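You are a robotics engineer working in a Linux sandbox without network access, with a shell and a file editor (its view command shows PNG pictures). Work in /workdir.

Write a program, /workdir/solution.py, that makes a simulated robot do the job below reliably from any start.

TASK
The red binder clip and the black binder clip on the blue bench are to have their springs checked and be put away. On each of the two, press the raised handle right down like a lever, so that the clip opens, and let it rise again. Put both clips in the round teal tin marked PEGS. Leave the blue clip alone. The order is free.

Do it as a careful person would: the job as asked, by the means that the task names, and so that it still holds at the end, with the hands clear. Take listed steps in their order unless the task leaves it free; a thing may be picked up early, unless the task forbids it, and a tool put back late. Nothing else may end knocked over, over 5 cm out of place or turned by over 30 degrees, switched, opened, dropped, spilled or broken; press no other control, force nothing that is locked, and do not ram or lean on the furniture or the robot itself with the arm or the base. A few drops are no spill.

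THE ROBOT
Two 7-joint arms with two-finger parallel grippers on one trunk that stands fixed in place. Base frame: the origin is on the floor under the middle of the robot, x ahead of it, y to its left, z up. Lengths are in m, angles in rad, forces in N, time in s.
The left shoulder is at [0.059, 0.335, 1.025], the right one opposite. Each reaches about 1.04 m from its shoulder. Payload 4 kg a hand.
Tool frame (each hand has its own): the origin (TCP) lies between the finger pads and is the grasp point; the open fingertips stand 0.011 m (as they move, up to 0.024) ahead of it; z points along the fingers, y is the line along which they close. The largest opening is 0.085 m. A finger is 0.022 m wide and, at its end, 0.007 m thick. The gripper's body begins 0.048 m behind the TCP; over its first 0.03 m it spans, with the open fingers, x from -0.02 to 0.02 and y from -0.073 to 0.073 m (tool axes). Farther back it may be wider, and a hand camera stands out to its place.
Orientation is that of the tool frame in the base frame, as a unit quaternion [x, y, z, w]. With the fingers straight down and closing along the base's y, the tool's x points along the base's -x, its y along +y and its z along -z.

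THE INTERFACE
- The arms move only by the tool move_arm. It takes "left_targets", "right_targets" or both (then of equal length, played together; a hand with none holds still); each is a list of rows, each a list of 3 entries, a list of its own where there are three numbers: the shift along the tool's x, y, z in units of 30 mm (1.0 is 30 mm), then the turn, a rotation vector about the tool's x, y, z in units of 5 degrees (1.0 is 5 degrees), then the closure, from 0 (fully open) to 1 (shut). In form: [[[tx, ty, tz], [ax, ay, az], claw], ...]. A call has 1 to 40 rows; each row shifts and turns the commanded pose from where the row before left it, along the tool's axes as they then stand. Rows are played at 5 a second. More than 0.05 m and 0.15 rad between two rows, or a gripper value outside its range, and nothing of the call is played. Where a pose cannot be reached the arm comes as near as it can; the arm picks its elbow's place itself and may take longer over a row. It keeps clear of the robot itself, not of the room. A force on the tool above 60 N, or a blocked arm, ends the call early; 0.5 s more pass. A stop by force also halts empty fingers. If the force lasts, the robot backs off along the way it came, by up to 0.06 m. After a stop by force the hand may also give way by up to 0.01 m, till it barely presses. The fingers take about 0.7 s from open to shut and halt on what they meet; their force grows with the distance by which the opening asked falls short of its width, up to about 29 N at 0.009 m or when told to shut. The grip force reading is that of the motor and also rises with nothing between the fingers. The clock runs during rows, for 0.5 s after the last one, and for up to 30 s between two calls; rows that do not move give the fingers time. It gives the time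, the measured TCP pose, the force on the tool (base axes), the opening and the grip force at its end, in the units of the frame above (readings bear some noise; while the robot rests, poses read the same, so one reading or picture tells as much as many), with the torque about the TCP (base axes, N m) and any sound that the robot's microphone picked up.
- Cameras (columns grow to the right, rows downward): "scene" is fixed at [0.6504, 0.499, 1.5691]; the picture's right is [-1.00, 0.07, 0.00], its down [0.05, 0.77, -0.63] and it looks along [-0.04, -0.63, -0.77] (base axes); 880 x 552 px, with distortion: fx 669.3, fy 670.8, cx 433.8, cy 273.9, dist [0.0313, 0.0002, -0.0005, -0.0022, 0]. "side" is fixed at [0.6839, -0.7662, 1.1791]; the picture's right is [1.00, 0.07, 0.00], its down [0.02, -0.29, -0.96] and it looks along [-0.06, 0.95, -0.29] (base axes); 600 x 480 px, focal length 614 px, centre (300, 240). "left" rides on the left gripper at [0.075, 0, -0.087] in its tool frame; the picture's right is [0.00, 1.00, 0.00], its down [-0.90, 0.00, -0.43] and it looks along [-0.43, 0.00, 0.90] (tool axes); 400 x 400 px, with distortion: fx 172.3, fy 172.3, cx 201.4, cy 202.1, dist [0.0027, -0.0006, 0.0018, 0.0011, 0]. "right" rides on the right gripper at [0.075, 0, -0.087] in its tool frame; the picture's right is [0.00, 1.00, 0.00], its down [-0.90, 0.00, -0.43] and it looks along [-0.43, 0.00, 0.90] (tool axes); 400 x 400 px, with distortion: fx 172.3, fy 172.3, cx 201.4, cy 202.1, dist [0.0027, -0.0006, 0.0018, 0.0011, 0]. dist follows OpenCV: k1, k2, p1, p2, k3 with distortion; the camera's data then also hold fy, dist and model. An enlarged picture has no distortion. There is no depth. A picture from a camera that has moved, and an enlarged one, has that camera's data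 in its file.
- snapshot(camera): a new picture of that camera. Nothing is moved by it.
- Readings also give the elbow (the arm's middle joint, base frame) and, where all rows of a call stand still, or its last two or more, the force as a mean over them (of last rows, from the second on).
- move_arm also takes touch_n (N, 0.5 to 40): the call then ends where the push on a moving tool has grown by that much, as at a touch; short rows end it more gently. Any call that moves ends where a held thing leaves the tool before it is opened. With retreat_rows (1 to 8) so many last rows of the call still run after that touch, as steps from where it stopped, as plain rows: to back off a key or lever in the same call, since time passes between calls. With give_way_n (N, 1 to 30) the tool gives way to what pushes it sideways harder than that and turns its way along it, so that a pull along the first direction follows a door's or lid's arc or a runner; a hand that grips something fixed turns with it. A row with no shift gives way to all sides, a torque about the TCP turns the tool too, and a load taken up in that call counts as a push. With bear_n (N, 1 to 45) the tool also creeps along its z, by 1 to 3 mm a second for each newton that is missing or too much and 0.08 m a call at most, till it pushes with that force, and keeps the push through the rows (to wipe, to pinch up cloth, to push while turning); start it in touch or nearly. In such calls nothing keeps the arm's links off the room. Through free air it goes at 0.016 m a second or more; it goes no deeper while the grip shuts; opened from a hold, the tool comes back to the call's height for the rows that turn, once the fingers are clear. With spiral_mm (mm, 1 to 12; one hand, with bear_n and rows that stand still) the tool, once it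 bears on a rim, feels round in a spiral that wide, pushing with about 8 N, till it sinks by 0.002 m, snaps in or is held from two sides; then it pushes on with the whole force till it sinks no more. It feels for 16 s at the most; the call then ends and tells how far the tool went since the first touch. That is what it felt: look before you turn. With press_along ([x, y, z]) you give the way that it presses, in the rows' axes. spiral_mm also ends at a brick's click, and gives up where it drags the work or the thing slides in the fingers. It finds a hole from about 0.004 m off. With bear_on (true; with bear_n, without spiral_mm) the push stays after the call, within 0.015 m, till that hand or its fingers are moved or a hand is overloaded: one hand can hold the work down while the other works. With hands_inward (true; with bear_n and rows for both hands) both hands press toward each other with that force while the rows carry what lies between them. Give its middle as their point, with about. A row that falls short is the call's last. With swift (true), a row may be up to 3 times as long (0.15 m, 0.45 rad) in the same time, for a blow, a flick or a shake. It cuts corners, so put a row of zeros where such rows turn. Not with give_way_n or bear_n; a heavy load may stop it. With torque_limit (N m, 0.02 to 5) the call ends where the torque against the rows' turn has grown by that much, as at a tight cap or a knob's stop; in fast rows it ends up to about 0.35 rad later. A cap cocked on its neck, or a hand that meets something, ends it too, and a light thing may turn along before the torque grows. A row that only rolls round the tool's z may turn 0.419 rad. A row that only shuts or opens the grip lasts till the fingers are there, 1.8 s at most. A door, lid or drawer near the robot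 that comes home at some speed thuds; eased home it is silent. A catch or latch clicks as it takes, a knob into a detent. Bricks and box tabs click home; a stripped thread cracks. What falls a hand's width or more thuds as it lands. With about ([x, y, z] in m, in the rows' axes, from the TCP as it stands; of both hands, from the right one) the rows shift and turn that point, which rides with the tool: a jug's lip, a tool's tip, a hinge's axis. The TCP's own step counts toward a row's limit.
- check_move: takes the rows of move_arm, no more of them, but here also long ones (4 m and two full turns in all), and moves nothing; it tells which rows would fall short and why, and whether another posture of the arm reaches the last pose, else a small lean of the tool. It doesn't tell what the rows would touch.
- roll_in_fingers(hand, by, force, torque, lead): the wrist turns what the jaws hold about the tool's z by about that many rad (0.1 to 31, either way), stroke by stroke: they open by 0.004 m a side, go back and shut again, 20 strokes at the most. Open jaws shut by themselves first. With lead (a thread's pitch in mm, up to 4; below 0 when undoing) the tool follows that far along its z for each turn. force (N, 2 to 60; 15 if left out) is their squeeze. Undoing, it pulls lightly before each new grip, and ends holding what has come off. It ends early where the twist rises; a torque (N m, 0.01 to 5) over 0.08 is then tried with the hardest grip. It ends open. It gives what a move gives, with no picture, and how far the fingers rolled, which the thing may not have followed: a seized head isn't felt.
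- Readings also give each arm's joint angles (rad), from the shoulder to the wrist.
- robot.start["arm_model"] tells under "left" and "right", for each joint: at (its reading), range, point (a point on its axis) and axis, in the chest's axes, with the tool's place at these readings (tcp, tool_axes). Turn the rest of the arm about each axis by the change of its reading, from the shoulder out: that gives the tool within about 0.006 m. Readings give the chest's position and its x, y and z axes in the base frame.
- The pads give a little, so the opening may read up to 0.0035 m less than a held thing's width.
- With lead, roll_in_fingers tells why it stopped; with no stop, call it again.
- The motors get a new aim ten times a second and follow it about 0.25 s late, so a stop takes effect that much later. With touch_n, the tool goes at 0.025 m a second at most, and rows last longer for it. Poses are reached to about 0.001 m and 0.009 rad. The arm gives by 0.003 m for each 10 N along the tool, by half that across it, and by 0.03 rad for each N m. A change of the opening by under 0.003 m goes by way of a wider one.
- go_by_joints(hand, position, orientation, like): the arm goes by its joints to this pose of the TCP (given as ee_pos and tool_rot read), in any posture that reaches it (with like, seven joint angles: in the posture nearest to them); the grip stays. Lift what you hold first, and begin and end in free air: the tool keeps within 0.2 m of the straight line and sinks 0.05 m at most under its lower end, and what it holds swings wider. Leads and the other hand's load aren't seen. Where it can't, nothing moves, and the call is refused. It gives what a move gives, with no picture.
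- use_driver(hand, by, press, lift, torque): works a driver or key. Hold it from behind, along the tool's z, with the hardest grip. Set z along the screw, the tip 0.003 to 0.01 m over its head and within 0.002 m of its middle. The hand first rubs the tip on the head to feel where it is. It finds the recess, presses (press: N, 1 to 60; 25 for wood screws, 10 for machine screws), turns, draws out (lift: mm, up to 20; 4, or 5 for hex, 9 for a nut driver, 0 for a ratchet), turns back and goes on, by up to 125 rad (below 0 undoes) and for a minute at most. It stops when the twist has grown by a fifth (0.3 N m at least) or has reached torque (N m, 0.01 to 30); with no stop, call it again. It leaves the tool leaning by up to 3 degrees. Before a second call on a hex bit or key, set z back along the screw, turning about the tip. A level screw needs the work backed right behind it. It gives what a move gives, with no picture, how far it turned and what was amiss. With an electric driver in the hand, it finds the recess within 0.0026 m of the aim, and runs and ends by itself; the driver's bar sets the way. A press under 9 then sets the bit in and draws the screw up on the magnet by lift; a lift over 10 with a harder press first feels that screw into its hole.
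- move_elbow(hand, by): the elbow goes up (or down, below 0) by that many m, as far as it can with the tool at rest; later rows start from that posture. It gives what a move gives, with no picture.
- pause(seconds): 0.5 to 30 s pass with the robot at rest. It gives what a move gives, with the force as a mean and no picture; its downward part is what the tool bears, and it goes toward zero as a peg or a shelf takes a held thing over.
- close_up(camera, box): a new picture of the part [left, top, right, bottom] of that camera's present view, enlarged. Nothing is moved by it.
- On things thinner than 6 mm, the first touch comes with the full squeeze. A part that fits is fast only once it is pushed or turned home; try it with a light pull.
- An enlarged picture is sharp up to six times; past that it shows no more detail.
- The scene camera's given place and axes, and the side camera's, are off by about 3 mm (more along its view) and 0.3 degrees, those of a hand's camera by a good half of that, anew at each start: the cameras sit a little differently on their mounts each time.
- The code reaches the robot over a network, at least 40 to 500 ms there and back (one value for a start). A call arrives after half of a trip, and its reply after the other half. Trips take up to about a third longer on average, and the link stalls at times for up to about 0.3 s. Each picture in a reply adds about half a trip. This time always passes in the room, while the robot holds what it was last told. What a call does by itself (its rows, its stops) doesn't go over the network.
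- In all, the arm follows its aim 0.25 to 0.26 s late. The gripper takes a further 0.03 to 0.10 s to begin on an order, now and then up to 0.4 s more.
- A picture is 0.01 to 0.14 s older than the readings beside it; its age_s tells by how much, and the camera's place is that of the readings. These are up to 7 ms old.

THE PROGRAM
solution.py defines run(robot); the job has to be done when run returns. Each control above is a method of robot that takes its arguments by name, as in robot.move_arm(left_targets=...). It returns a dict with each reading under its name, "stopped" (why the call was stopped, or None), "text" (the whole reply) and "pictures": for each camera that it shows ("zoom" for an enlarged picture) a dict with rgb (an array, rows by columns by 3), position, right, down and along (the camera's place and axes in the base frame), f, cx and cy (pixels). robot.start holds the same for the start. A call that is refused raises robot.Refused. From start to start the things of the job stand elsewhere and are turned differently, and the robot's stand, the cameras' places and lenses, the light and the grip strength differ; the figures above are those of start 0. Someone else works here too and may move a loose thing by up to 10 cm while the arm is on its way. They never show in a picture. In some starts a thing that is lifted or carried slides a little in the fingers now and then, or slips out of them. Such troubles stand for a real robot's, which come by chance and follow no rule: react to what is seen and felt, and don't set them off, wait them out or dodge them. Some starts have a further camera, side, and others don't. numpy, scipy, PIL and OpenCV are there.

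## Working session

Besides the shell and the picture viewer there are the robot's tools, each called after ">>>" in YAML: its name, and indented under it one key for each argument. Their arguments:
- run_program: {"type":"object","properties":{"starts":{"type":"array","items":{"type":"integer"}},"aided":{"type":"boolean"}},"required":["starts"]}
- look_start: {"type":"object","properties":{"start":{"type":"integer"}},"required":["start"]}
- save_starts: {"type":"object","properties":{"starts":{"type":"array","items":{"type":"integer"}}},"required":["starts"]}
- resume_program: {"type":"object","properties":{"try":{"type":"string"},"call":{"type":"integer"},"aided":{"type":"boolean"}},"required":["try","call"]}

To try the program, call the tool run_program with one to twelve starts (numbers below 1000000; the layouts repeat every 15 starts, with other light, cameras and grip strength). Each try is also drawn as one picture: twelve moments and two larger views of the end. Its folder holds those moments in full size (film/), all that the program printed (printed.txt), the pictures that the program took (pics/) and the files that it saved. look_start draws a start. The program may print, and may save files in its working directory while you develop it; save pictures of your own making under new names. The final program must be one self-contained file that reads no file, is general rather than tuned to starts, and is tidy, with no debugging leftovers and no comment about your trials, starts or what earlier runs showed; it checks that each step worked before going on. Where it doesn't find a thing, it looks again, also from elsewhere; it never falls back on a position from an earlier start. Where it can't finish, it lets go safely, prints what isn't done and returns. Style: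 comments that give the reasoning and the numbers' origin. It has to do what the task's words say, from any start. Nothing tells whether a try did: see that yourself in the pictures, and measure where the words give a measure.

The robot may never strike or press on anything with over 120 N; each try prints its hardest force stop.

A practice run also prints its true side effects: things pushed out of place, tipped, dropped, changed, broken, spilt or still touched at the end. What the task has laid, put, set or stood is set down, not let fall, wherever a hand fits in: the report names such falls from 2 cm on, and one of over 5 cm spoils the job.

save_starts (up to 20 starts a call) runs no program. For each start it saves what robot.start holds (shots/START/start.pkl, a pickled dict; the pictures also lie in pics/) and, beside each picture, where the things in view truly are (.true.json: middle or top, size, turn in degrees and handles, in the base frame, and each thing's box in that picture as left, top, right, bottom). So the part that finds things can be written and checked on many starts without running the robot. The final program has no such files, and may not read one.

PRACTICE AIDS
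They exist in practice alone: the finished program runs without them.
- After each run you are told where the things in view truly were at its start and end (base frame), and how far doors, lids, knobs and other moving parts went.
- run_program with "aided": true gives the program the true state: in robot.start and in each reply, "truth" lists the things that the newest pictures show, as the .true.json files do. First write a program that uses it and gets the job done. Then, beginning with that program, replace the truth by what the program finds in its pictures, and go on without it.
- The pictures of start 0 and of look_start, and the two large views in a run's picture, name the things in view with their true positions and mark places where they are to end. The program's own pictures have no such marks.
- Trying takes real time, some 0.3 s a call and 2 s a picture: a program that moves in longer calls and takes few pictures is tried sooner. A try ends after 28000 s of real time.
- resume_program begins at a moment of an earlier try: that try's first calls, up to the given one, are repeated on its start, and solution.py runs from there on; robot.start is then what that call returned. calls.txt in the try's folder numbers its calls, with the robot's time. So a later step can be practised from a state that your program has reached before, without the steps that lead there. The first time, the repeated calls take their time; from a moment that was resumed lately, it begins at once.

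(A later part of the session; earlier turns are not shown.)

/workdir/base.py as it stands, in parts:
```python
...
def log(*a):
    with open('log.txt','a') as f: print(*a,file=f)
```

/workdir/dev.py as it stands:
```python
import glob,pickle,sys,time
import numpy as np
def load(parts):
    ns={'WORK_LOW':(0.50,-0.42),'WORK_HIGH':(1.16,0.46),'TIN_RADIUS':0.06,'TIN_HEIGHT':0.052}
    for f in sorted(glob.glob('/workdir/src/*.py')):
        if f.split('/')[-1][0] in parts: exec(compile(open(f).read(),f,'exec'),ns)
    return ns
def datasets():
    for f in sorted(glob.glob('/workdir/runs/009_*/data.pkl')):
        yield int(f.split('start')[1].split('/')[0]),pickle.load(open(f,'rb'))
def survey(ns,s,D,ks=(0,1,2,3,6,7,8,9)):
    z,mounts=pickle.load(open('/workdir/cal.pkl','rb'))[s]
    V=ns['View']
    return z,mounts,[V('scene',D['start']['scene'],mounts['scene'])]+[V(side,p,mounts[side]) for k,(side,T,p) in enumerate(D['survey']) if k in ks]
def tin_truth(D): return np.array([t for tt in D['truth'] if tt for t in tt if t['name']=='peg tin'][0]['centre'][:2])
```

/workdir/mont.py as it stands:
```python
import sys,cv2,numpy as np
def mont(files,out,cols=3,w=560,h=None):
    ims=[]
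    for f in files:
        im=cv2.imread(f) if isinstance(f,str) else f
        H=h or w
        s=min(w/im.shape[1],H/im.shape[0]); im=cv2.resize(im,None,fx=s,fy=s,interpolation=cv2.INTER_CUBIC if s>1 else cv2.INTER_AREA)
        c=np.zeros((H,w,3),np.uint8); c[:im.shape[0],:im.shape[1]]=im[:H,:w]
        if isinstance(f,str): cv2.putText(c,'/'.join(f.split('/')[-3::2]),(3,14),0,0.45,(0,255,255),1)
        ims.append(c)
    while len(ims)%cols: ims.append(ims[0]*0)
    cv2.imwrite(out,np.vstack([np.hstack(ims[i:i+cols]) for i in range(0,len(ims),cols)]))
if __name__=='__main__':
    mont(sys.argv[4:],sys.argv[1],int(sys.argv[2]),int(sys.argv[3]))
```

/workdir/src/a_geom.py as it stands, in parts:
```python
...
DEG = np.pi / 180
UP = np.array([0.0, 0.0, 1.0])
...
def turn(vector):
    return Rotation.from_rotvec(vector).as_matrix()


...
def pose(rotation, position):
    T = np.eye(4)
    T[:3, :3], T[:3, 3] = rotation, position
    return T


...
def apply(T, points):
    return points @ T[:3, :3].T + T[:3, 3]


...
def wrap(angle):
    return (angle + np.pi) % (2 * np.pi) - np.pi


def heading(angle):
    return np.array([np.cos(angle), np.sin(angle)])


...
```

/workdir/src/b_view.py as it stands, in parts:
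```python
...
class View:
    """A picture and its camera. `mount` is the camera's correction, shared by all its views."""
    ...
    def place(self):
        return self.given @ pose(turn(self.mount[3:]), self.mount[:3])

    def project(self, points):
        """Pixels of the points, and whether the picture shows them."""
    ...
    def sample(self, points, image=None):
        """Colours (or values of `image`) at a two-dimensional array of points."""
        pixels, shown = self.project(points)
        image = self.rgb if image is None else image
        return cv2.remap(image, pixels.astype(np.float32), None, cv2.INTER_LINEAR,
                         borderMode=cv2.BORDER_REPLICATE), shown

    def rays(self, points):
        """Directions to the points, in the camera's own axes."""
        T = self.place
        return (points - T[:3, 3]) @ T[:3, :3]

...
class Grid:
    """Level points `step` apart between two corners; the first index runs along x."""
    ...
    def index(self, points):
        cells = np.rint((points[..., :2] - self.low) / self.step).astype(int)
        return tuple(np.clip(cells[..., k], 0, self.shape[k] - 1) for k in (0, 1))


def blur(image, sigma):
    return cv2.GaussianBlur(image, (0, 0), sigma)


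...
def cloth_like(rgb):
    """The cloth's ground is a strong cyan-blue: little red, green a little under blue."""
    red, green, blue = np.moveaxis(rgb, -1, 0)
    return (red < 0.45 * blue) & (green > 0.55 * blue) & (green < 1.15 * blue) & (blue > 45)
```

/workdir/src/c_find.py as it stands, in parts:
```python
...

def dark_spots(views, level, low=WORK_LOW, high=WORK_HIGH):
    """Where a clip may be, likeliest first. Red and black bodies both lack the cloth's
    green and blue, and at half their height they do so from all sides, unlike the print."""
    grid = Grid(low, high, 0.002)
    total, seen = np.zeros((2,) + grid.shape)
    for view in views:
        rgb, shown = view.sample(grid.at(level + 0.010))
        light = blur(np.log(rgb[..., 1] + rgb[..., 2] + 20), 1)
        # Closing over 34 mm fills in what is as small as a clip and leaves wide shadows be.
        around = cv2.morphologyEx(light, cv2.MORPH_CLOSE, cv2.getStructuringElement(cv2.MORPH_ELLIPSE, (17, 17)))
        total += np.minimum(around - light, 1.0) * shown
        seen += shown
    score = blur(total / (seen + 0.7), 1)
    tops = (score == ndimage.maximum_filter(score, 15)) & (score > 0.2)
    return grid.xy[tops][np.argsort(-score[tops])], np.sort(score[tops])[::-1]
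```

View /workdir/pics/m1.png

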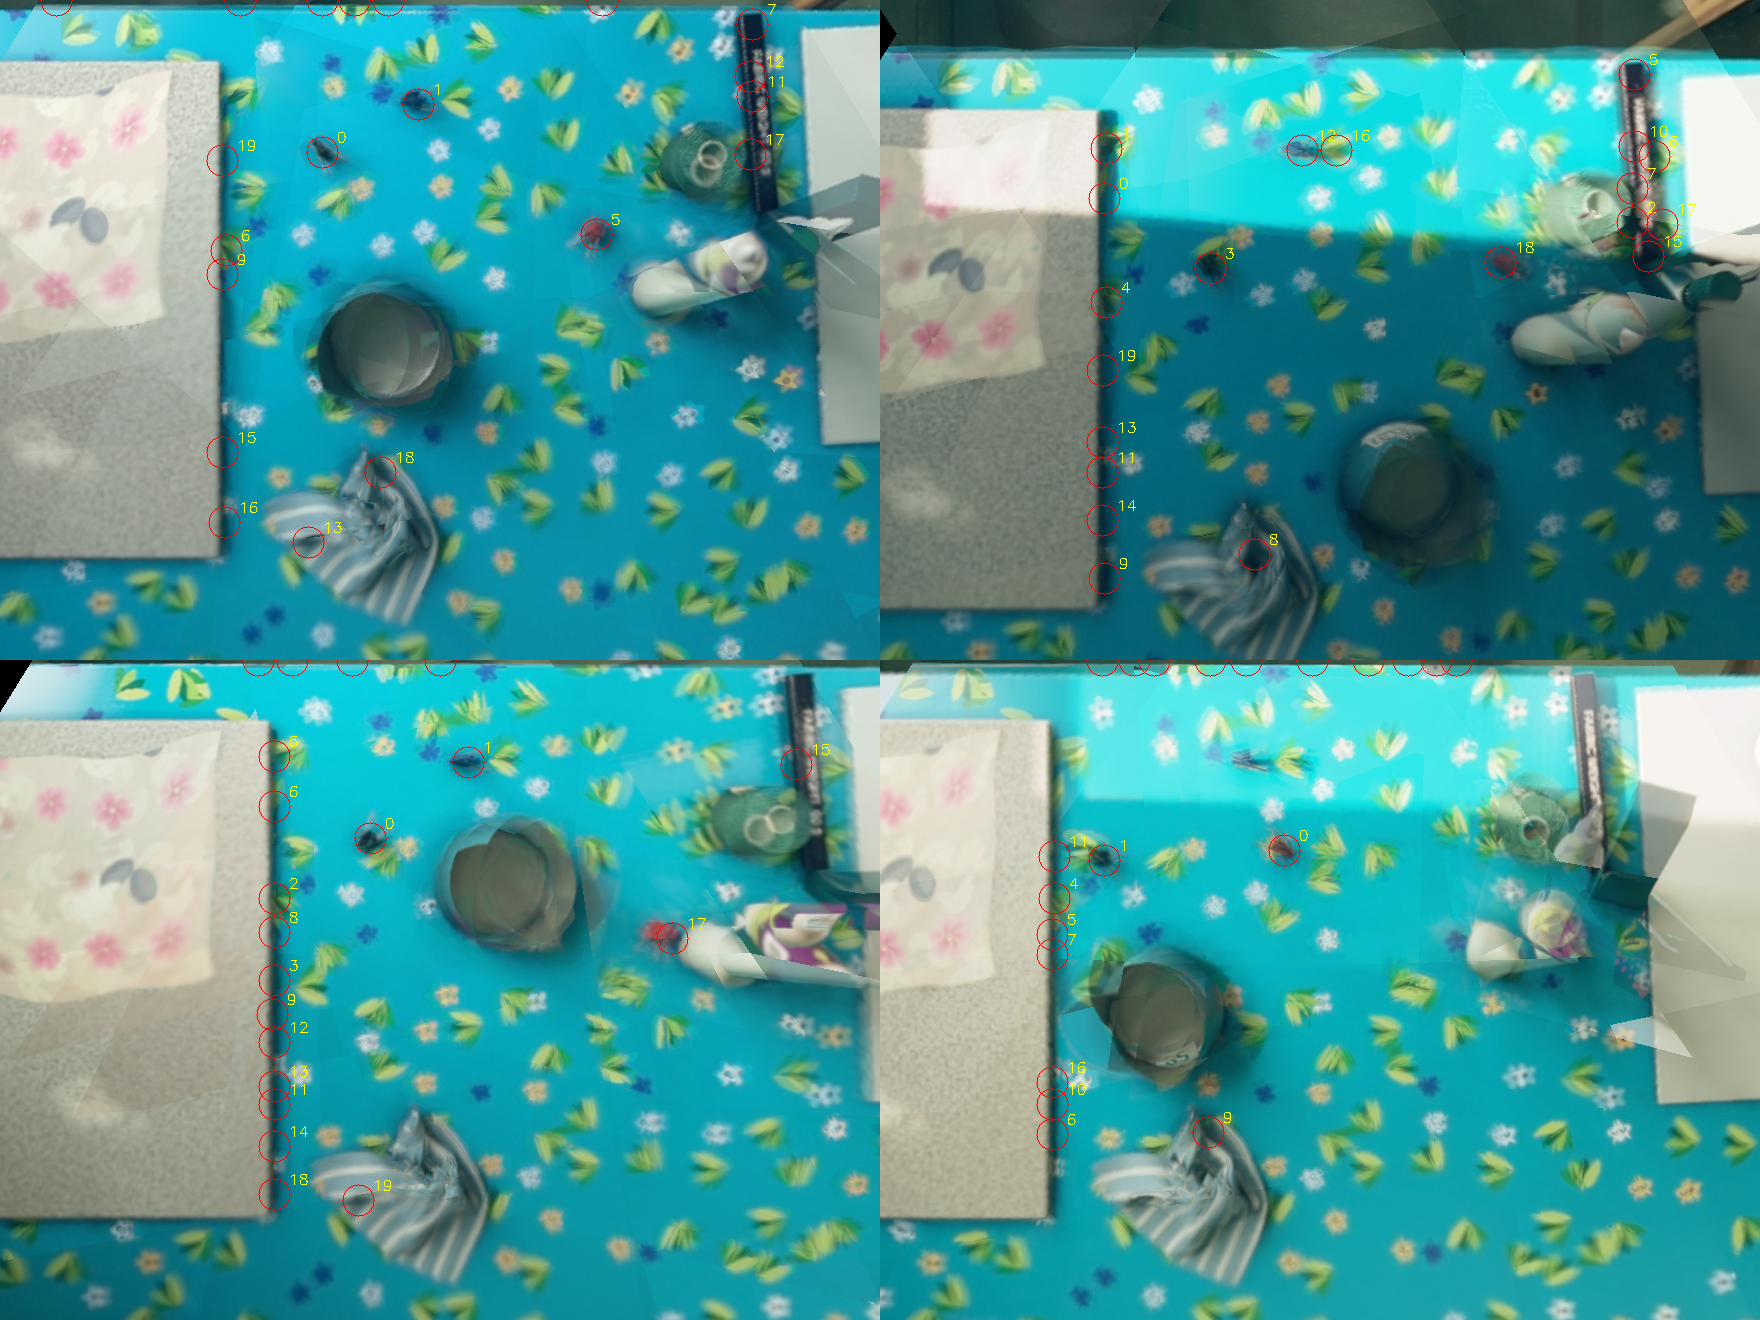

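```bash
cd /workdir; python3 - <<'EOF'
s=open('src/c_find.py').read()
i=s.index('def dark_spots')
s=s[:i]+'''def clip_spots(views, level, colour, low=WORK_LOW, high=WORK_HIGH):
    """Where that clip may be, likeliest first. Red and black bodies both lack the cloth's
    green and blue, and at half their height they do so from all sides, unlike the print."""
    grid = Grid(np.subtract(low, 0.03), np.add(high, 0.03), 0.002)
    strokes = []
    for angle in np.arange(8) * np.pi / 8:
        end = np.rint(10 * heading(angle)).astype(int)
        strokes.append(cv2.line(np.zeros((21, 21), np.uint8), tuple(10 - end), tuple(10 + end), 1))
    dark, red, seen = np.zeros((3,) + grid.shape)
    for view in views:
        rgb, shown = view.sample(grid.at(level + 0.010))
        rgb = blur(rgb, 1)
        light = np.log(rgb[..., 1] + rgb[..., 2] + 20)
        # A spot counts by how much darker it is than both ends of any 40 mm stroke through it,
        # which leaves out wide shadows and dark lines.
        around = np.min([cv2.morphologyEx(light, cv2.MORPH_CLOSE, stroke) for stroke in strokes], 0)
        dark += np.minimum(around - light, 1.0) * shown
        red += np.clip(np.log((rgb[..., 0] + 10) / (rgb[..., 1] + 10)) + 0.3, 0, 1) * shown
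        seen += shown
    dark, red = blur(dark / (seen + 0.7), 1), blur(red / (seen + 0.7), 1)
    score = dark + np.minimum(red, 2 * dark) if colour == "red" else dark - 0.5 * red
    inside = np.all((grid.xy >= low) & (grid.xy <= high), -1)
    tops = (score == ndimage.maximum_filter(score, 15)) & (score > 0.15) & inside
    return grid.xy[tops][np.argsort(-score[tops])], np.sort(score[tops])[::-1]
'''
open('src/c_find.py','w').write(s)
EOF
cat > t_tin.py <<'EOF'
from dev import *
ns=load('abc'); globals().update(ns)
for s,D in datasets():
    z,mounts,views=survey(ns,s,D)
    o=''
    for col in ('red','black'):
        t=time.time();P,S=clip_spots(views,z,col);t=time.time()-t
        b=D['clips'][col][0]; c=np.array(b['centre'][:2])+0.007*heading(b['yaw']*DEG)
        d=np.linalg.norm(P-c,axis=1); k=d.argmin(); o+=f' {col} #{k} {S[k]:.2f} d{d[k]*1000:.0f} {np.round(S[:5],2)} n{len(S)}'
    print(s,o,'%.1f'%t)
EOF
python3 t_tin.py
```

```text
15  red #0 1.29 d6 [1.29 0.69 0.68 0.5  0.5 ] n113 black #1 0.66 d6 [0.68 0.66 0.5  0.5  0.43] n77 0.4
16  red #0 1.24 d6 [1.24 0.65 0.59 0.56 0.48] n110 black #0 0.65 d9 [0.65 0.59 0.39 0.36 0.36] n67 0.4
17  red #0 1.39 d2 [1.39 0.7  0.66 0.58 0.51] n109 black #0 0.70 d7 [0.7  0.66 0.41 0.4  0.37] n73 0.3
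18  red #0 0.83 d6 [0.83 0.69 0.67 0.66 0.53] n94 black #0 0.65 d4 [0.65 0.62 0.38 0.37 0.37] n58 0.4
19  red #0 1.26 d3 [1.26 0.69 0.65 0.49 0.46] n103 black #0 0.69 d8 [0.69 0.65 0.49 0.39 0.38] n71 0.4
20  red #0 1.39 d4 [1.39 0.87 0.64 0.55 0.44] n102 black #0 0.87 d6 [0.87 0.64 0.56 0.52 0.4 ] n65 0.4
21  red #0 1.34 d5 [1.34 0.76 0.7  0.56 0.54] n112 black #0 0.76 d3 [0.76 0.7  0.45 0.39 0.39] n76 0.3
22  red #0 1.13 d3 [1.13 0.68 0.59 0.56 0.45] n117 black #0 0.67 d4 [0.67 0.56 0.43 0.42 0.39] n75 0.4
24  red #0 1.10 d7 [1.1  0.72 0.59 0.5  0.44] n105 black #0 0.72 d7 [0.72 0.59 0.53 0.44 0.38] n71 0.4
26  red #0 1.19 d7 [1.19 0.76 0.63 0.48 0.47] n114 black #0 0.76 d7 [0.76 0.63 0.38 0.38 0.38] n71 0.5
27  red #0 1.30 d6 [1.3  0.74 0.67 0.51 0.47] n94 black #1 0.67 d10 [0.73 0.67 0.51 0.48 0.47] n57 0.4
28  red #0 1.35 d5 [1.35 0.64 0.5  0.49 0.49] n109 black #0 0.61 d6 [0.61 0.59 0.47 0.4  0.38] n64 0.4
```

```bash
cd /workdir; cat > src/d_clip.py <<'EOF'


# ------------------------------------------------------------------ the clip
# Its frame: origin in the middle of the back, x to the mouth, z along the hinge. Sizes are
# read from enlarged pictures (mm): a wedge, and on each face a wire loop that is the handle.

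BODY = np.array([[x, side * y, end * 12.5] for x, y in ((0, 6.2), (20, 1.0))
                 for side in (1, -1) for end in (1, -1)]) / 1000
WIRE = np.array([[18, 1.9, 7.5], [-8, 8.9, 3.3], [-17, 11.3, 6.5],
                 [-17, 11.3, -6.5], [-8, 8.9, -3.3], [18, 1.9, -7.5]]) / 1000
CORE = np.array([0.007, 0, 0])
WEDGE = 15 * DEG


def clip_pose(rest, xy, yaw, level):
    """Pose of a clip whose body's middle is over xy. It is "standing" on a three-cornered
    end, or "lying" on its +y face with the other handle raised."""
    if rest == "standing":
        R, height = np.eye(3), 0.0125
    else:
        R, height = turn([0, WEDGE, 0]) @ turn([-np.pi / 2, 0, 0]), 0.0052
    R = turn(yaw * UP) @ R
    return pose(R, np.append(xy, level + height) - R @ CORE)


def clip_marks(view, T):
    """What the view should show of a clip at T: for its wires, its outline and its inside,
    pixels, the direction across each (rad) and weights that add up to one."""
    eye = (view.place[:3, 3] - T[:3, 3]) @ T[:3, :3]
    corners = view.project(apply(T, np.vstack([BODY, WIRE, WIRE * [1, -1, 1]])))[0]
    hull = cv2.convexHull(corners[:8].astype(np.float32))[:, 0]

    def along(starts, ends, count):
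        steps = ends - starts
        parts = (np.arange(count) + 0.5) / count
        points = (starts[:, None] + steps[:, None] * parts[:, None]).reshape(-1, starts.shape[1])
        return (points, np.repeat(np.arctan2(steps[:, 0], -steps[:, 1]), count),
                np.repeat(np.linalg.norm(steps, axis=1), count))

    wires = [along(corners[k:k + 5], corners[k + 1:k + 6], 6) for k in (8, 14)]
    pixels, normals, weights = (np.concatenate(part) for part in zip(*wires))
    # A wire is hidden where it lies inside the outline and its face is turned away.
    away = np.repeat([(eye - WIRE[0] * [1, s, 1]) @ [np.sin(WEDGE), s * np.cos(WEDGE), 0] < 0 for s in (1, -1)], 30)
    sides = np.roll(hull, -1, 0) - hull
    offsets = pixels[:, None] - hull
    inside = np.all(sides[:, 0] * offsets[..., 1] - sides[:, 1] * offsets[..., 0] > 0, 1)
    weights = weights * ~(away & inside)
    outline = along(hull, np.roll(hull, -1, 0), 5)
    middle = hull.mean(0)
    inner = np.vstack([middle + share * (hull - middle) for share in (0.35, 0.7)])
    return [(pixels, normals, weights / weights.sum()), (outline[0], outline[1], outline[2] / outline[2].sum()),
            (inner, np.zeros(len(inner)), np.full(len(inner), 1 / len(inner)))]


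class Evidence:
    """Maps from 0 to 1 of thin lines, edges (both by direction) and darkness around a spot of a view."""
    DIRECTIONS, SCALE, HALF = 12, 2500, 160      # 2.5 px a mm, 64 mm to each side
    SHARES = (0.5, 0.35, 0.15)                   # the wires tell a clip best from the print

    def __init__(self, view, spot):
        self.view = view
        self.middle = view.project(spot)[0]
        self.zoom = self.SCALE * view.rays(spot)[2] / view.focal[0]
        size = (2 * self.HALF,) * 2
        warp = np.column_stack([self.zoom * np.eye(2), self.HALF - self.zoom * self.middle])
        rgb = cv2.warpAffine(blur(view.rgb, max(0.5, 0.5 / self.zoom)), warp, size, borderMode=cv2.BORDER_REPLICATE)
        image = np.log(rgb + 15)

        def moved(source, by):
            return cv2.warpAffine(source, np.column_stack([np.eye(2), by]), size, borderMode=cv2.BORDER_REPLICATE)

        lines, edges = [], []
        for angle in np.arange(self.DIRECTIONS) * np.pi / self.DIRECTIONS:
            across, way = heading(angle), heading(angle + np.pi / 2)
            smooth = sum(moved(image, k * way) for k in (-4, -2, 0, 2, 4)) / 5
            # A line differs from both of its sides in the same way, an edge from one side only.
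            line = np.max([((smooth - moved(smooth, d * across)) * (smooth - moved(smooth, -d * across))).sum(-1)
                           for d in (2.5, 4.5)], 0).clip(0)
            edge = np.square(moved(smooth, 1.2 * across) - moved(smooth, -1.2 * across)).sum(-1)
            lines.append(np.sqrt(line) / (np.sqrt(line) + 0.3))
            edges.append(np.sqrt(edge) / (np.sqrt(edge) + 0.3))
        light = np.log(rgb[..., 1] + rgb[..., 2] + 20)
        dark = np.clip(np.median(light) - light, 0, 0.8) / 0.8
        # Grain and print answer in all directions; only what stands out from that counts.
        self.maps = [(np.array(m) - 0.7 * np.min(m, 0)).astype(np.float32) for m in (lines, edges)] + [dark[None]]
        self.wide = [ndimage.maximum_filter(m, (1, 5, 5)) for m in self.maps]

    def cells(self, pixels, normals, count):
        return np.rint(normals * count / np.pi).astype(int) % count, (pixels - self.middle) * self.zoom + self.HALF

    def parts(self, T):
        values = []
        for maps, (pixels, normals, weights) in zip(self.maps, clip_marks(self.view, T)):
            layer, at = self.cells(pixels, normals, len(maps))
            values.append(weights @ ndimage.map_coordinates(maps, [layer, at[:, 1], at[:, 0]], order=1))
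        return np.array(values)

    def score(self, T):
        return self.parts(T) @ self.SHARES

    def sweep(self, T, shifts):
        """Rough scores for T moved by each of the level shifts."""
        spot = apply(T, CORE)
        moves = np.rint((self.view.project(spot + shifts)[0] - self.view.project(spot)[0]) * self.zoom).astype(int)
        width, total = 2 * self.HALF, 0
        for maps, share, (pixels, normals, weights) in zip(self.wide, self.SHARES, clip_marks(self.view, T)):
            layer, at = self.cells(pixels, normals, len(maps))
            first = (layer * width + np.rint(at[:, 1]).astype(int)) * width + np.rint(at[:, 0]).astype(int)
            total += share * weights @ maps.take(first[:, None] + moves @ [1, width], mode="clip")
        return total


def fit_clip(views, xy, level, reach=0.02):
    """The clip that fits the enlarged views best, within `reach` of xy: (score, rest, xy, yaw)."""
    evidence = [Evidence(view, np.append(xy, level + 0.01)) for view in views]
    shifts = Grid([-reach] * 2, [reach] * 2, 0.0012).at(0).reshape(-1, 3)
    results = []
    for rest in ("standing", "lying"):
        yaws = np.arange(60) * 6 * DEG
        rough = np.array([sum(e.sweep(clip_pose(rest, xy, yaw, level), shifts) for e in evidence) for yaw in yaws])
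        best = rough.max(1)
        tops = np.flatnonzero(best == ndimage.maximum_filter1d(best, 5, mode="wrap"))
        for k in tops[np.argsort(-best[tops])][:3]:
            start, unit = np.append(xy + shifts[rough[k].argmax(), :2], yaws[k]), np.array([0.001, 0.001, 3 * DEG])

            def scores(step, rest=rest, start=start, unit=unit):
                x, y, yaw = start + step * unit
                return [e.score(clip_pose(rest, [x, y], yaw, level)) for e in evidence]

            step = optimize.minimize(lambda step: -sum(scores(step)), np.zeros(3), method="Nelder-Mead", options=dict(
                initial_simplex=np.vstack([-0.4 * np.ones(3), np.eye(3)]), xatol=0.1, fatol=0.002)).x
            found = start + step * unit
            results.append((sum(scores(step)), max(scores(step)), rest, found[:2], wrap(found[2])))
    return max(results, key=lambda result: result[0])[1:]
EOF
cat >> dev.py <<'EOF'
def draw(ns,view,T,half=90,out=None):
    import cv2
    im=np.ascontiguousarray((255*(view.rgb/255)**0.7).astype(np.uint8)[:,:,::-1])
    c=view.project(T[:3,3])[0]; k=2.0
    sc=view.focal[0]/view.rays(T[:3,3])[2]; z=4000/sc
    M=np.column_stack([z*np.eye(2),125-z*c]); im=cv2.warpAffine(im,M,(250,250))
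    for (p,n,w),col in zip(ns['clip_marks'](view,T),((0,255,255),(0,0,255),(255,0,255))):
        for q,ww in zip(p,w):
            if ww>0: x,y=np.rint((q-c)*z+125).astype(int); cv2.circle(im,(int(x),int(y)),1,col,-1)
    return im
EOF
cat > t_fit.py <<'EOF'
from dev import *
from mont import mont
ns=load('abcd'); globals().update(ns)
ims=[];E=[];fits=[]
rng=np.random.default_rng(0)
for s,D in datasets():
    z,mounts,views=survey(ns,s,D)
    o=''
    for col,side,T,pic,(b,h) in D['zoom']:
        v=View(side,pic,mounts[side]); yaw=b['yaw']*DEG
        c=np.array(b['centre'][:2])+(turn(yaw*UP)@[-0.0004+0.007,-0.0032,0])[:2]
        t=time.time(); sc,rest,xy,y=fit_clip([v],c+rng.uniform(-.01,.01,2),z); t=time.time()-t
        e=(turn(-yaw*UP)@np.append(xy-c,0))[:2]*1000
        o+=f' | {col[:3]} {side[0]} {sc:.2f} {rest[0]} {e[0]:.1f} {e[1]:.1f} {wrap(y-yaw)/DEG:.0f}'
        E.append([e[0],e[1],wrap(y-yaw)/DEG]); ims.append(draw(ns,v,clip_pose(rest,xy,y,z)))
    print(s,o,'%.1f'%t)
print(np.median(E,0),np.std(E,0))
mont(ims[:36],'pics/m1.png',6,250)
EOF
python3 t_fit.py
```

```text
15  | bla r 0.70 s -0.1 -0.7 1 | blu r 0.68 s -0.6 -1.7 -1 | red l 0.75 s -0.4 -0.1 -0 | red s 0.66 s -0.6 -1.3 -1 | bla s 0.73 s -1.8 -0.8 0 | blu s 0.68 s -0.7 0.7 2 0.9
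16  | bla r 0.72 s -1.0 -0.5 -0 | blu r 0.67 s -0.8 -1.7 -1 | red l 0.61 s 0.8 -0.8 -2 | red s 0.67 s 2.0 -2.5 -0 | bla s 0.77 s 1.5 0.5 0 | blu s 0.70 s -3.2 -0.4 1 0.9
17  | bla r 0.70 s -0.4 -0.0 1 | blu r 0.63 s -1.0 -2.0 -2 | red l 0.74 s -1.4 -2.2 -0 | red s 0.71 s -0.1 -1.1 -0 | bla s 0.72 s 0.2 -1.6 -0 | blu s 0.68 s -0.8 -0.8 2 1.0
18  | bla r 0.61 s 2.7 -1.1 1 | blu r 0.67 s 0.3 -1.2 -0 | red l 0.67 s 0.7 -1.3 -0 | red s 0.66 s 0.7 -0.1 1 | bla s 0.70 s -0.5 -1.1 2 | blu s 0.73 s -0.4 -0.7 -0 0.9
19  | bla r 0.72 s -1.8 -0.7 1 | blu r 0.69 s 0.1 -0.5 -1 | red l 0.70 s -0.8 -1.6 -1 | red s 0.73 s 1.5 -1.4 -0 | bla s 0.71 s -0.4 -2.5 -1 | blu s 0.71 s -0.7 0.7 1 1.1
20  | bla r 0.72 s 1.1 -2.3 0 | blu r 0.70 s -0.4 -2.1 -1 | red l 0.68 s -0.1 -0.5 1 | red s 0.68 s -0.9 -2.0 -2 | bla s 0.64 s -1.5 -1.8 -0 | blu s 0.67 s -1.9 -0.9 1 0.9
21  | bla r 0.71 s 0.1 -2.5 -0 | blu r 0.67 s -0.3 -2.0 -0 | red l 0.66 s -2.2 -1.1 -1 | red s 0.68 s -0.5 -2.3 -1 | bla s 0.71 s -1.6 -0.6 1 | blu s 0.70 s -1.1 0.4 2 1.2
22  | bla r 0.75 s -0.6 -2.6 -0 | blu r 0.67 s -0.2 -1.8 -1 | red l 0.77 s 0.1 0.6 -1 | red s 0.69 s -0.4 0.1 0 | bla s 0.73 s 0.1 -1.4 -0 | blu s 0.66 s 0.4 -0.4 -0 1.1
24  | bla r 0.73 s -0.7 0.7 -0 | blu r 0.70 s -0.5 -2.0 -1 | red l 0.68 s 0.2 -1.6 0 | red s 0.56 s -0.8 0.1 3 | bla s 0.72 s -0.5 -1.0 0 | blu s 0.66 s -0.1 -0.3 -0 0.9
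26  | bla r 0.71 s -0.9 0.7 -1 | blu r 0.71 s -0.6 -2.2 -1 | red l 0.73 s 0.5 -1.3 -0 | red s 0.64 s -1.1 -0.1 0 | bla s 0.68 s 0.3 -1.6 -3 | blu s 0.68 s -1.3 0.1 2 0.9
27  | bla r 0.72 s -1.0 -0.7 -0 | blu r 0.67 s -0.3 -0.7 -1 | red l 0.71 s 0.1 -0.4 -1 | red s 0.73 s -0.3 -0.8 -1 | bla s 0.70 s -0.5 -1.9 -1 | blu s 0.68 s 0.3 -0.4 1 1.0
28  | bla r 0.69 s 1.7 -1.9 -0 | blu r 0.67 s 0.2 -1.4 -1 | red l 0.57 s -1.1 -2.1 -3 | red s 0.73 s 0.6 -1.3 -0 | bla s 0.70 s -0.9 -1.1 -0 | blu s 0.72 s -1.4 -0.2 1 0.9
[-0.43732521 -1.05947049 -0.23051963] [0.95893614 0.88999993 1.0525633 ]
```

```bash
cd /workdir; cat > t_fit2.py <<'EOF'
from dev import *
from mont import mont
import json
ns=load('abcd'); globals().update(ns)
ims=[]
def pic(f):
    d=json.load(open(f+'.json')); d['rgb']=cv2.imread(f+'.png')[:,:,::-1]; return d
for n,cam in ((17,'right'),(21,'right'),(26,'right'),(27,'scene'),(23,'scene'),(32,'right')):
    p=pic('runs/006_start1/pics/%03d_zoom'%n); v=View(cam,p,np.zeros(6))
    r=fit_clip([v],np.array([0.67,-0.112]),0.76); print(n,r)
    ims.append(draw(ns,v,clip_pose(*r[1:],0.76)))
F=[]
for s,D in datasets():
    z,mounts,views=survey(ns,s,D)
    for col,side,T,p,(b,h) in D['zoom']:
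        if side!='scene' or col=='blue': continue
        v=View(side,p,mounts[side])
        for sg in (-1,1):
            c=np.array(b['centre'][:2])+sg*0.065*v.place[:2,0]
            r=fit_clip([v],c,z); F.append((r[0],draw(ns,v,clip_pose(*r[1:],z)),r[1],np.round(Evidence(v,np.append(c,z+.01)).parts(clip_pose(*r[1:],z)),2)))
F.sort(key=lambda f:-f[0]); print([round(f[0],2) for f in F]); print([f[2:] for f in F[:6]])
a=cv2.imread('pics/m1.png')[:500]
mont(ims+[f[1] for f in F[:6]],'pics/m2.png',6,250); cv2.imwrite('pics/m2.png',np.vstack([a,cv2.imread('pics/m2.png')]))
EOF
python3 t_fit2.py
```

```text
17 (np.float64(0.6602951600682482), 'lying', array([ 0.67200182, -0.11179389]), np.float64(1.5217143686918106))
21 (np.float64(0.7398712195214511), 'lying', array([ 0.67171992, -0.11140834]), np.float64(1.5169471250324653))
26 (np.float64(0.7028998875288929), 'lying', array([ 0.6715824 , -0.11061563]), np.float64(1.5026246305490156))
27 (np.float64(0.6801423822045308), 'lying', array([ 0.66537718, -0.1128353 ]), np.float64(1.525625226035574))
23 (np.float64(0.6429407564761894), 'lying', array([ 0.6652763, -0.1133315]), np.float64(1.5190880853079118))
32 (np.float64(0.6633122680253822), 'lying', array([ 0.67067309, -0.10966834]), np.float64(1.5237591684356557))
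[np.float64(0.49), np.float64(0.43), np.float64(0.43), np.float64(0.42), np.float64(0.4), np.float64(0.35), np.float64(0.34), np.float64(0.32), np.float64(0.32), np.float64(0.3), np.float64(0.3), np.float64(0.29), np.float64(0.28), np.float64(0.28), np.float64(0.28), np.float64(0.27), np.float64(0.27), np.float64(0.26), np.float64(0.26), np.float64(0.26), np.float64(0.25), np.float64(0.25), np.float64(0.25), np.float64(0.24), np.float64(0.24), np.float64(0.24), np.float64(0.23), np.float64(0.23), np.float64(0.23), np.float64(0.23), np.float64(0.22), np.float64(0.22), np.float64(0.22), np.float64(0.22), np.float64(0.22), np.float64(0.21), np.float64(0.21), np.float64(0.2), np.float64(0.2), np.float64(0.2), np.float64(0.19), np.float64(0.18), np.float64(0.18), np.float64(0.18), np.float64(0.15), np.float64(0.13), np.float64(0.12), np.float64(0.06)]
[('standing', array([0.44, 0.37, 0.89])), ('standing', array([0.41, 0.33, 0.74])), ('standing', array([0.35, 0.3 , 0.99])), ('standing', array([0.32, 0.45, 0.68])), ('standing', array([0.27, 0.34, 0.96])), ('standing', array([0.23, 0.23, 0.99]))]
```

View /workdir/pics/m2.png

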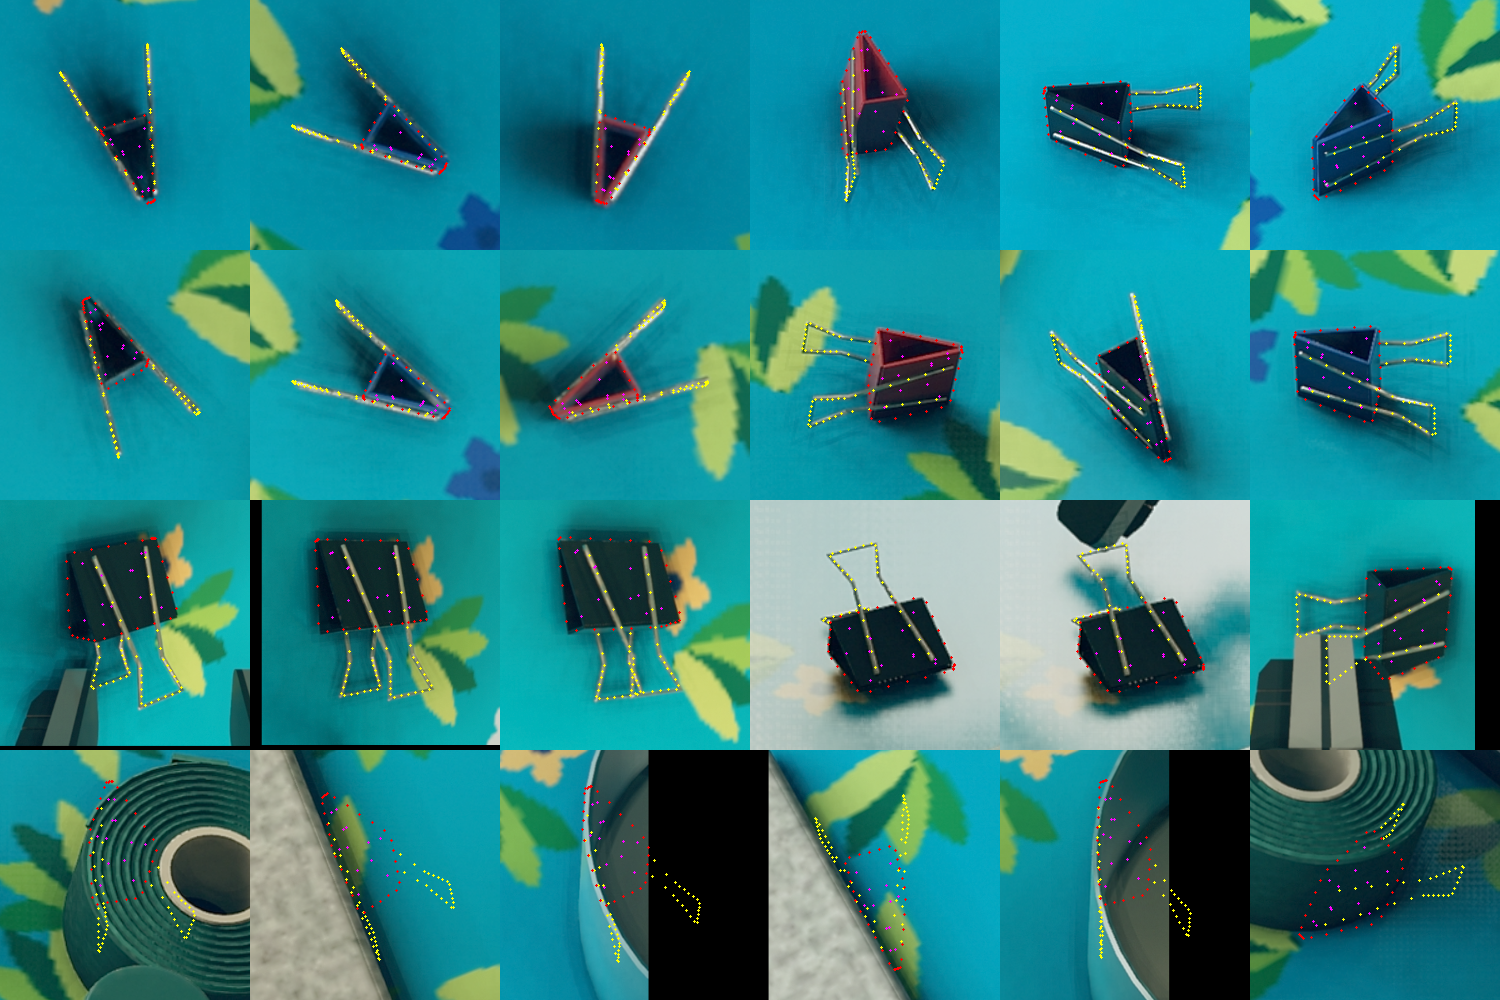

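```bash
cd /workdir; cat > t_col.py <<'EOF'
from dev import *
ns=load('abcd'); globals().update(ns)
def body_colour(view,T):
    corners=view.project(apply(T,BODY*[0.92,0.92,0.95]+[0.0008,0,0]))[0]
    mask=cv2.fillConvexPoly(np.zeros(view.rgb.shape[:2],np.uint8),np.rint(cv2.convexHull(corners.astype(np.float32))).astype(np.int32),1)>0
    rgb=blur(view.rgb,1.0)
    px=rgb[mask]; cl=np.median(rgb[cloth_like(rgb)&~mask],0) if cloth_like(rgb).sum()>100 else np.array([10,130,150])
    r,g,b=px.T
    return np.percentile((r-g)/(r+g+20),80), np.percentile((b-g)/(b+g+20),[50,80]), np.percentile((b-np.maximum(g,r))/cl[2],80), np.median(px,0), cl
R={}
for s,D in datasets():
    z,mounts,views=survey(ns,s,D)
    for col,side,T,pic,(b,h) in D['zoom']:
        v=View(side,pic,mounts[side]); yaw=b['yaw']*DEG
        c=np.array(b['centre'][:2])+(turn(yaw*UP)@[0.0062,-0.0042,0])[:2]
        sc,rest,xy,y=fit_clip([v],c,z,0.005)
        a=body_colour(v,clip_pose(rest,xy,y,z))
        R.setdefault((col,side=='scene'),[]).append('%d red %.2f blue %s %.2f %s %s'%(s,a[0],np.round(a[1],2),a[2],a[3].astype(int),a[4].astype(int)))
for k,v in R.items(): print(k); print('\n'.join(v))
EOF
python3 t_col.py
```

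```text
('black', False)
15 red -0.23 blue [0.16 0.21] 0.07 [ 1 13 22] [  0 117 144]
16 red -0.16 blue [0.14 0.21] 0.06 [ 1 12 19] [  2 125 143]
17 red -0.13 blue [0.19 0.23] 0.08 [ 0  9 18] [  0  91 115]
18 red -0.22 blue [0.16 0.22] 0.09 [ 0 10 18] [  0  79 102]
19 red -0.12 blue [0.1  0.21] 0.06 [ 4 24 31] [  2 119 143]
20 red -0.22 blue [0.16 0.21] 0.06 [ 1 14 23] [  1 134 161]
21 red -0.20 blue [0.11 0.21] 0.07 [ 3 17 23] [  0 111 127]
22 red -0.21 blue [0.12 0.21] 0.06 [ 1 20 27] [  0 147 171]
24 red -0.19 blue [0.1  0.23] 0.07 [ 4 21 27] [  0 114 138]
26 red -0.27 blue [0.13 0.22] 0.07 [ 2 24 34] [  1 145 174]
27 red -0.15 blue [0.13 0.24] 0.07 [ 2 23 31] [  1 139 158]
28 red -0.23 blue [0.11 0.19] 0.05 [ 2 23 28] [  0 150 165]
('blue', False)
15 red -0.22 blue [0.24 0.27] 0.26 [ 2 27 52] [  0 110 136]
16 red -0.22 blue [0.2  0.23] 0.20 [ 7 35 58] [  2 133 151]
17 red -0.28 blue [0.24 0.26] 0.26 [ 2 33 61] [  0 122 150]
18 red -0.13 blue [0.16 0.21] 0.14 [21 52 73] [  1 221 230]
19 red -0.29 blue [0.22 0.24] 0.24 [ 2 35 61] [  2 122 146]
20 red -0.29 blue [0.2  0.23] 0.23 [ 4 32 52] [  1 129 156]
21 red -0.19 blue [0.25 0.29] 0.25 [ 3 20 45] [  0 128 147]
22 red -0.21 blue [0.23 0.25] 0.21 [ 2 31 56] [  0 139 161]
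24 red -0.26 blue [0.25 0.27] 0.24 [ 2 24 48] [  1 127 153]
26 red -0.27 blue [0.24 0.27] 0.25 [ 2 28 56] [  1 126 152]
27 red -0.27 blue [0.2  0.23] 0.20 [10 40 60] [  1 158 181]
28 red -0.24 blue [0.12 0.16] 0.15 [22 76 99] [  1 202 202]
('red', False)
15 red 0.33 blue [0.19 0.25] 0.08 [36 18 30] [  0 101 129]
16 red 0.39 blue [0.08 0.19] 0.07 [61 28 35] [  2 122 139]
17 red 0.39 blue [0.11 0.21] 0.06 [39 13 19] [  0  89 110]
18 red 0.28 blue [0.12 0.23] 0.11 [27 18 25] [ 0 68 86]
19 red 0.33 blue [0.07 0.18] 0.06 [48 24 26] [  1  95 114]
20 red 0.42 blue [0.12 0.2 ] 0.05 [44 14 21] [  1 116 139]
21 red 0.44 blue [0.09 0.23] 0.06 [63 23 30] [  0 126 144]
22 red 0.42 blue [0.11 0.19] 0.07 [53 23 29] [  1 111 124]
24 red 0.33 blue [0.16 0.23] 0.08 [21 11 19] [  0  93 113]
26 red 0.35 blue [0.02 0.11] 0.04 [39 29 28] [  0  99 121]
27 red 0.38 blue [0.06 0.19] 0.07 [45 33 38] [  1 131 150]
28 red 0.44 blue [0.01 0.12] 0.03 [54 30 30] [  1 140 153]
('red', True)
15 red 0.43 blue [0.17 0.2 ] 0.08 [28 18 31] [  0 121 153]
16 red 0.35 blue [0.11 0.21] 0.04 [19 13 19] [  3 130 148]
17 red 0.53 blue [0.1  0.14] -0.08 [80 20 27] [  0  97 119]
18 red 0.15 blue [0.19 0.21] 0.11 [ 3  9 18] [ 0 66 85]
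19 red 0.40 blue [0.12 0.14] -0.01 [50 19 27] [  3 118 138]
20 red 0.44 blue [0.09 0.18] 0.04 [25 16 19] [  1 115 139]
21 red 0.40 blue [0.12 0.17] 0.06 [16 16 24] [  2 130 146]
22 red 0.54 blue [0.05 0.08] -0.19 [118  34  39] [  2 125 143]
24 red 0.42 blue [0.13 0.16] 0.08 [ 7 14 21] [  1  91 109]
26 red 0.32 blue [0.15 0.17] 0.07 [12 14 22] [  1 108 134]
27 red 0.55 blue [0.02 0.06] -0.29 [117  31  33] [  1 124 134]
28 red 0.13 blue [0.11 0.14] 0.05 [19 16 23] [  1 139 158]
('black', True)
15 red -0.19 blue [0.15 0.22] 0.08 [ 2 27 40] [  0 145 179]
16 red -0.10 blue [0.08 0.22] 0.06 [ 5 28 33] [  2 142 163]
17 red -0.25 blue [0.18 0.21] 0.09 [ 0 11 20] [  0  90 113]
18 red -0.19 blue [0.2  0.23] 0.10 [ 0  9 19] [ 0 73 96]
19 red -0.28 blue [0.12 0.16] 0.07 [ 2 22 31] [  3 130 153]
20 red -0.10 blue [0.15 0.2 ] 0.07 [ 1 16 26] [ 12 124 147]
21 red -0.20 blue [0.13 0.2 ] 0.06 [ 1 13 19] [  2 122 138]
22 red -0.25 blue [0.12 0.15] 0.06 [ 3 25 35] [  1 147 172]
24 red -0.27 blue [0.13 0.19] 0.08 [ 1 12 20] [  0 104 123]
26 red -0.20 blue [0.17 0.23] 0.07 [ 1 14 23] [  1 133 161]
27 red -0.24 blue [0.11 0.18] 0.06 [ 1 19 25] [  1 129 141]
28 red -0.13 blue [0.04 0.15] 0.05 [ 2 23 25] [  3 140 157]
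('blue', True)
15 red -0.42 blue [0.28 0.29] 0.18 [ 1 25 51] [  1 141 174]
16 red -0.25 blue [0.24 0.26] 0.15 [ 1 25 47] [  2 138 160]
17 red -0.31 blue [0.28 0.3 ] 0.13 [ 0 14 34] [  1 130 156]
18 red -0.30 blue [0.18 0.19] 0.20 [ 18  82 122] [  0 209 217]
19 red -0.32 blue [0.27 0.29] 0.17 [ 0 20 43] [  5 129 151]
20 red -0.22 blue [0.22 0.26] 0.16 [ 1 27 48] [  2 126 151]
21 red -0.28 blue [0.26 0.28] 0.15 [ 0 21 43] [  3 142 162]
22 red -0.44 blue [0.22 0.28] 0.24 [ 2 40 67] [  1 156 181]
24 red -0.38 blue [0.23 0.28] 0.24 [ 1 23 43] [  0 107 126]
26 red -0.38 blue [0.28 0.29] 0.17 [ 0 21 45] [  1 130 157]
27 red -0.35 blue [0.22 0.25] 0.17 [ 1 27 46] [  1 144 158]
28 red -0.26 blue [0.15 0.17] 0.17 [ 25  90 125] [  2 207 212]
```

```bash
cd /workdir; cat > t_col.py <<'EOF'
from dev import *
import os
ns=load('abcd'); globals().update(ns)
if not os.path.exists('cols.pkl'):
  R=[]
  for s,D in datasets():
    z,mounts,views=survey(ns,s,D)
    for col,side,T,pic,(b,h) in D['zoom']:
        v=View(side,pic,mounts[side]); yaw=b['yaw']*DEG
        c=np.array(b['centre'][:2])+(turn(yaw*UP)@[0.0062,-0.0042,0])[:2]
        sc,rest,xy,y=fit_clip([v],c,z,0.005); T=clip_pose(rest,xy,y,z)
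        corners=v.project(apply(T,BODY))[0]
        mask=cv2.fillConvexPoly(np.zeros(v.rgb.shape[:2],np.uint8),np.rint(cv2.convexHull(corners.astype(np.float32))).astype(np.int32),1)>0
        rgb=blur(v.rgb,1.0); near=cv2.dilate(mask.astype(np.uint8),np.ones((81,81),np.uint8))>0
        R.append((s,col,side,rgb[mask],np.median(rgb[cloth_like(rgb)&near&~mask],0)))
  pickle.dump(R,open('cols.pkl','wb'))
R=pickle.load(open('cols.pkl','rb'))
def rng(f):
    return ' '.join('%s%s %.3f..%.3f'%(c,'S' if sc else 'H',min(v),max(v)) for c in ('black','blue','red') for sc in (0,1) for v in [[f(px,cl) for s,col,side,px,cl in R if col==c and (side=='scene')==sc]])
for p in (70,80,90,95):
    print(p,'b-g',rng(lambda px,cl:np.percentile((px[:,2]-px[:,1])/cl[2],p)))
    print(p,'b/B-g/G',rng(lambda px,cl:np.percentile(px[:,2]/cl[2]-px[:,1]/cl[1],p)))
    print(p,'soft',rng(lambda px,cl:np.percentile((px[:,2]-px[:,1]*cl[2]/cl[1])/(px[:,2]+100),p)))
    print(p,'red',rng(lambda px,cl:np.percentile((px[:,0]-px[:,1])/(px[:,0]+px[:,1]+20),p)))
EOF
python3 t_col.py
```

```text
70 b-g blackH 0.057..0.105 blackS 0.053..0.120 blueH 0.123..0.255 blueS 0.134..0.217 redH 0.035..0.121 redS 0.025..0.125
70 b/B-g/G blackH 0.043..0.077 blackS 0.039..0.089 blueH 0.102..0.174 blueS 0.114..0.179 redH -0.001..0.079 redS 0.003..0.091
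70 soft blackH 0.044..0.067 blackS 0.045..0.064 blueH 0.110..0.140 blueS 0.106..0.166 redH -0.001..0.072 redS 0.003..0.057
70 red blackH -0.292..-0.161 blackS -0.349..-0.125 blueH -0.325..-0.167 blueS -0.475..-0.275 redH 0.227..0.384 redS -0.021..0.540
80 b-g blackH 0.061..0.111 blackS 0.057..0.123 blueH 0.145..0.293 blueS 0.142..0.266 redH 0.041..0.124 redS 0.034..0.129
80 b/B-g/G blackH 0.049..0.085 blackS 0.043..0.093 blueH 0.124..0.197 blueS 0.120..0.204 redH 0.021..0.101 redS 0.016..0.097
80 soft blackH 0.061..0.075 blackS 0.052..0.073 blueH 0.122..0.150 blueS 0.112..0.170 redH 0.022..0.076 redS 0.016..0.063
80 red blackH -0.265..-0.109 blackS -0.285..-0.103 blueH -0.292..-0.111 blueS -0.430..-0.233 redH 0.289..0.433 redS 0.138..0.546
90 b-g blackH 0.069..0.116 blackS 0.062..0.127 blueH 0.166..0.325 blueS 0.181..0.307 redH 0.049..0.138 redS 0.047..0.135
90 b/B-g/G blackH 0.054..0.093 blackS 0.050..0.098 blueH 0.155..0.217 blueS 0.151..0.233 redH 0.028..0.108 redS 0.030..0.103
90 soft blackH 0.066..0.084 blackS 0.063..0.086 blueH 0.133..0.161 blueS 0.119..0.181 redH 0.028..0.079 redS 0.031..0.076
90 red blackH -0.203..-0.064 blackS -0.223..-0.067 blueH -0.263..-0.061 blueS -0.376..-0.139 redH 0.336..0.481 redS 0.265..0.558
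95 b-g blackH 0.075..0.120 blackS 0.066..0.130 blueH 0.178..0.344 blueS 0.189..0.334 redH 0.056..0.163 redS 0.057..0.143
95 b/B-g/G blackH 0.057..0.097 blackS 0.053..0.102 blueH 0.168..0.230 blueS 0.166..0.248 redH 0.036..0.111 redS 0.038..0.107
95 soft blackH 0.068..0.087 blackS 0.066..0.091 blueH 0.139..0.171 blueS 0.126..0.192 redH 0.036..0.083 redS 0.042..0.083
95 red blackH -0.194..-0.044 blackS -0.160..-0.050 blueH -0.232..-0.027 blueS -0.339..-0.054 redH 0.365..0.501 redS 0.305..0.576
```

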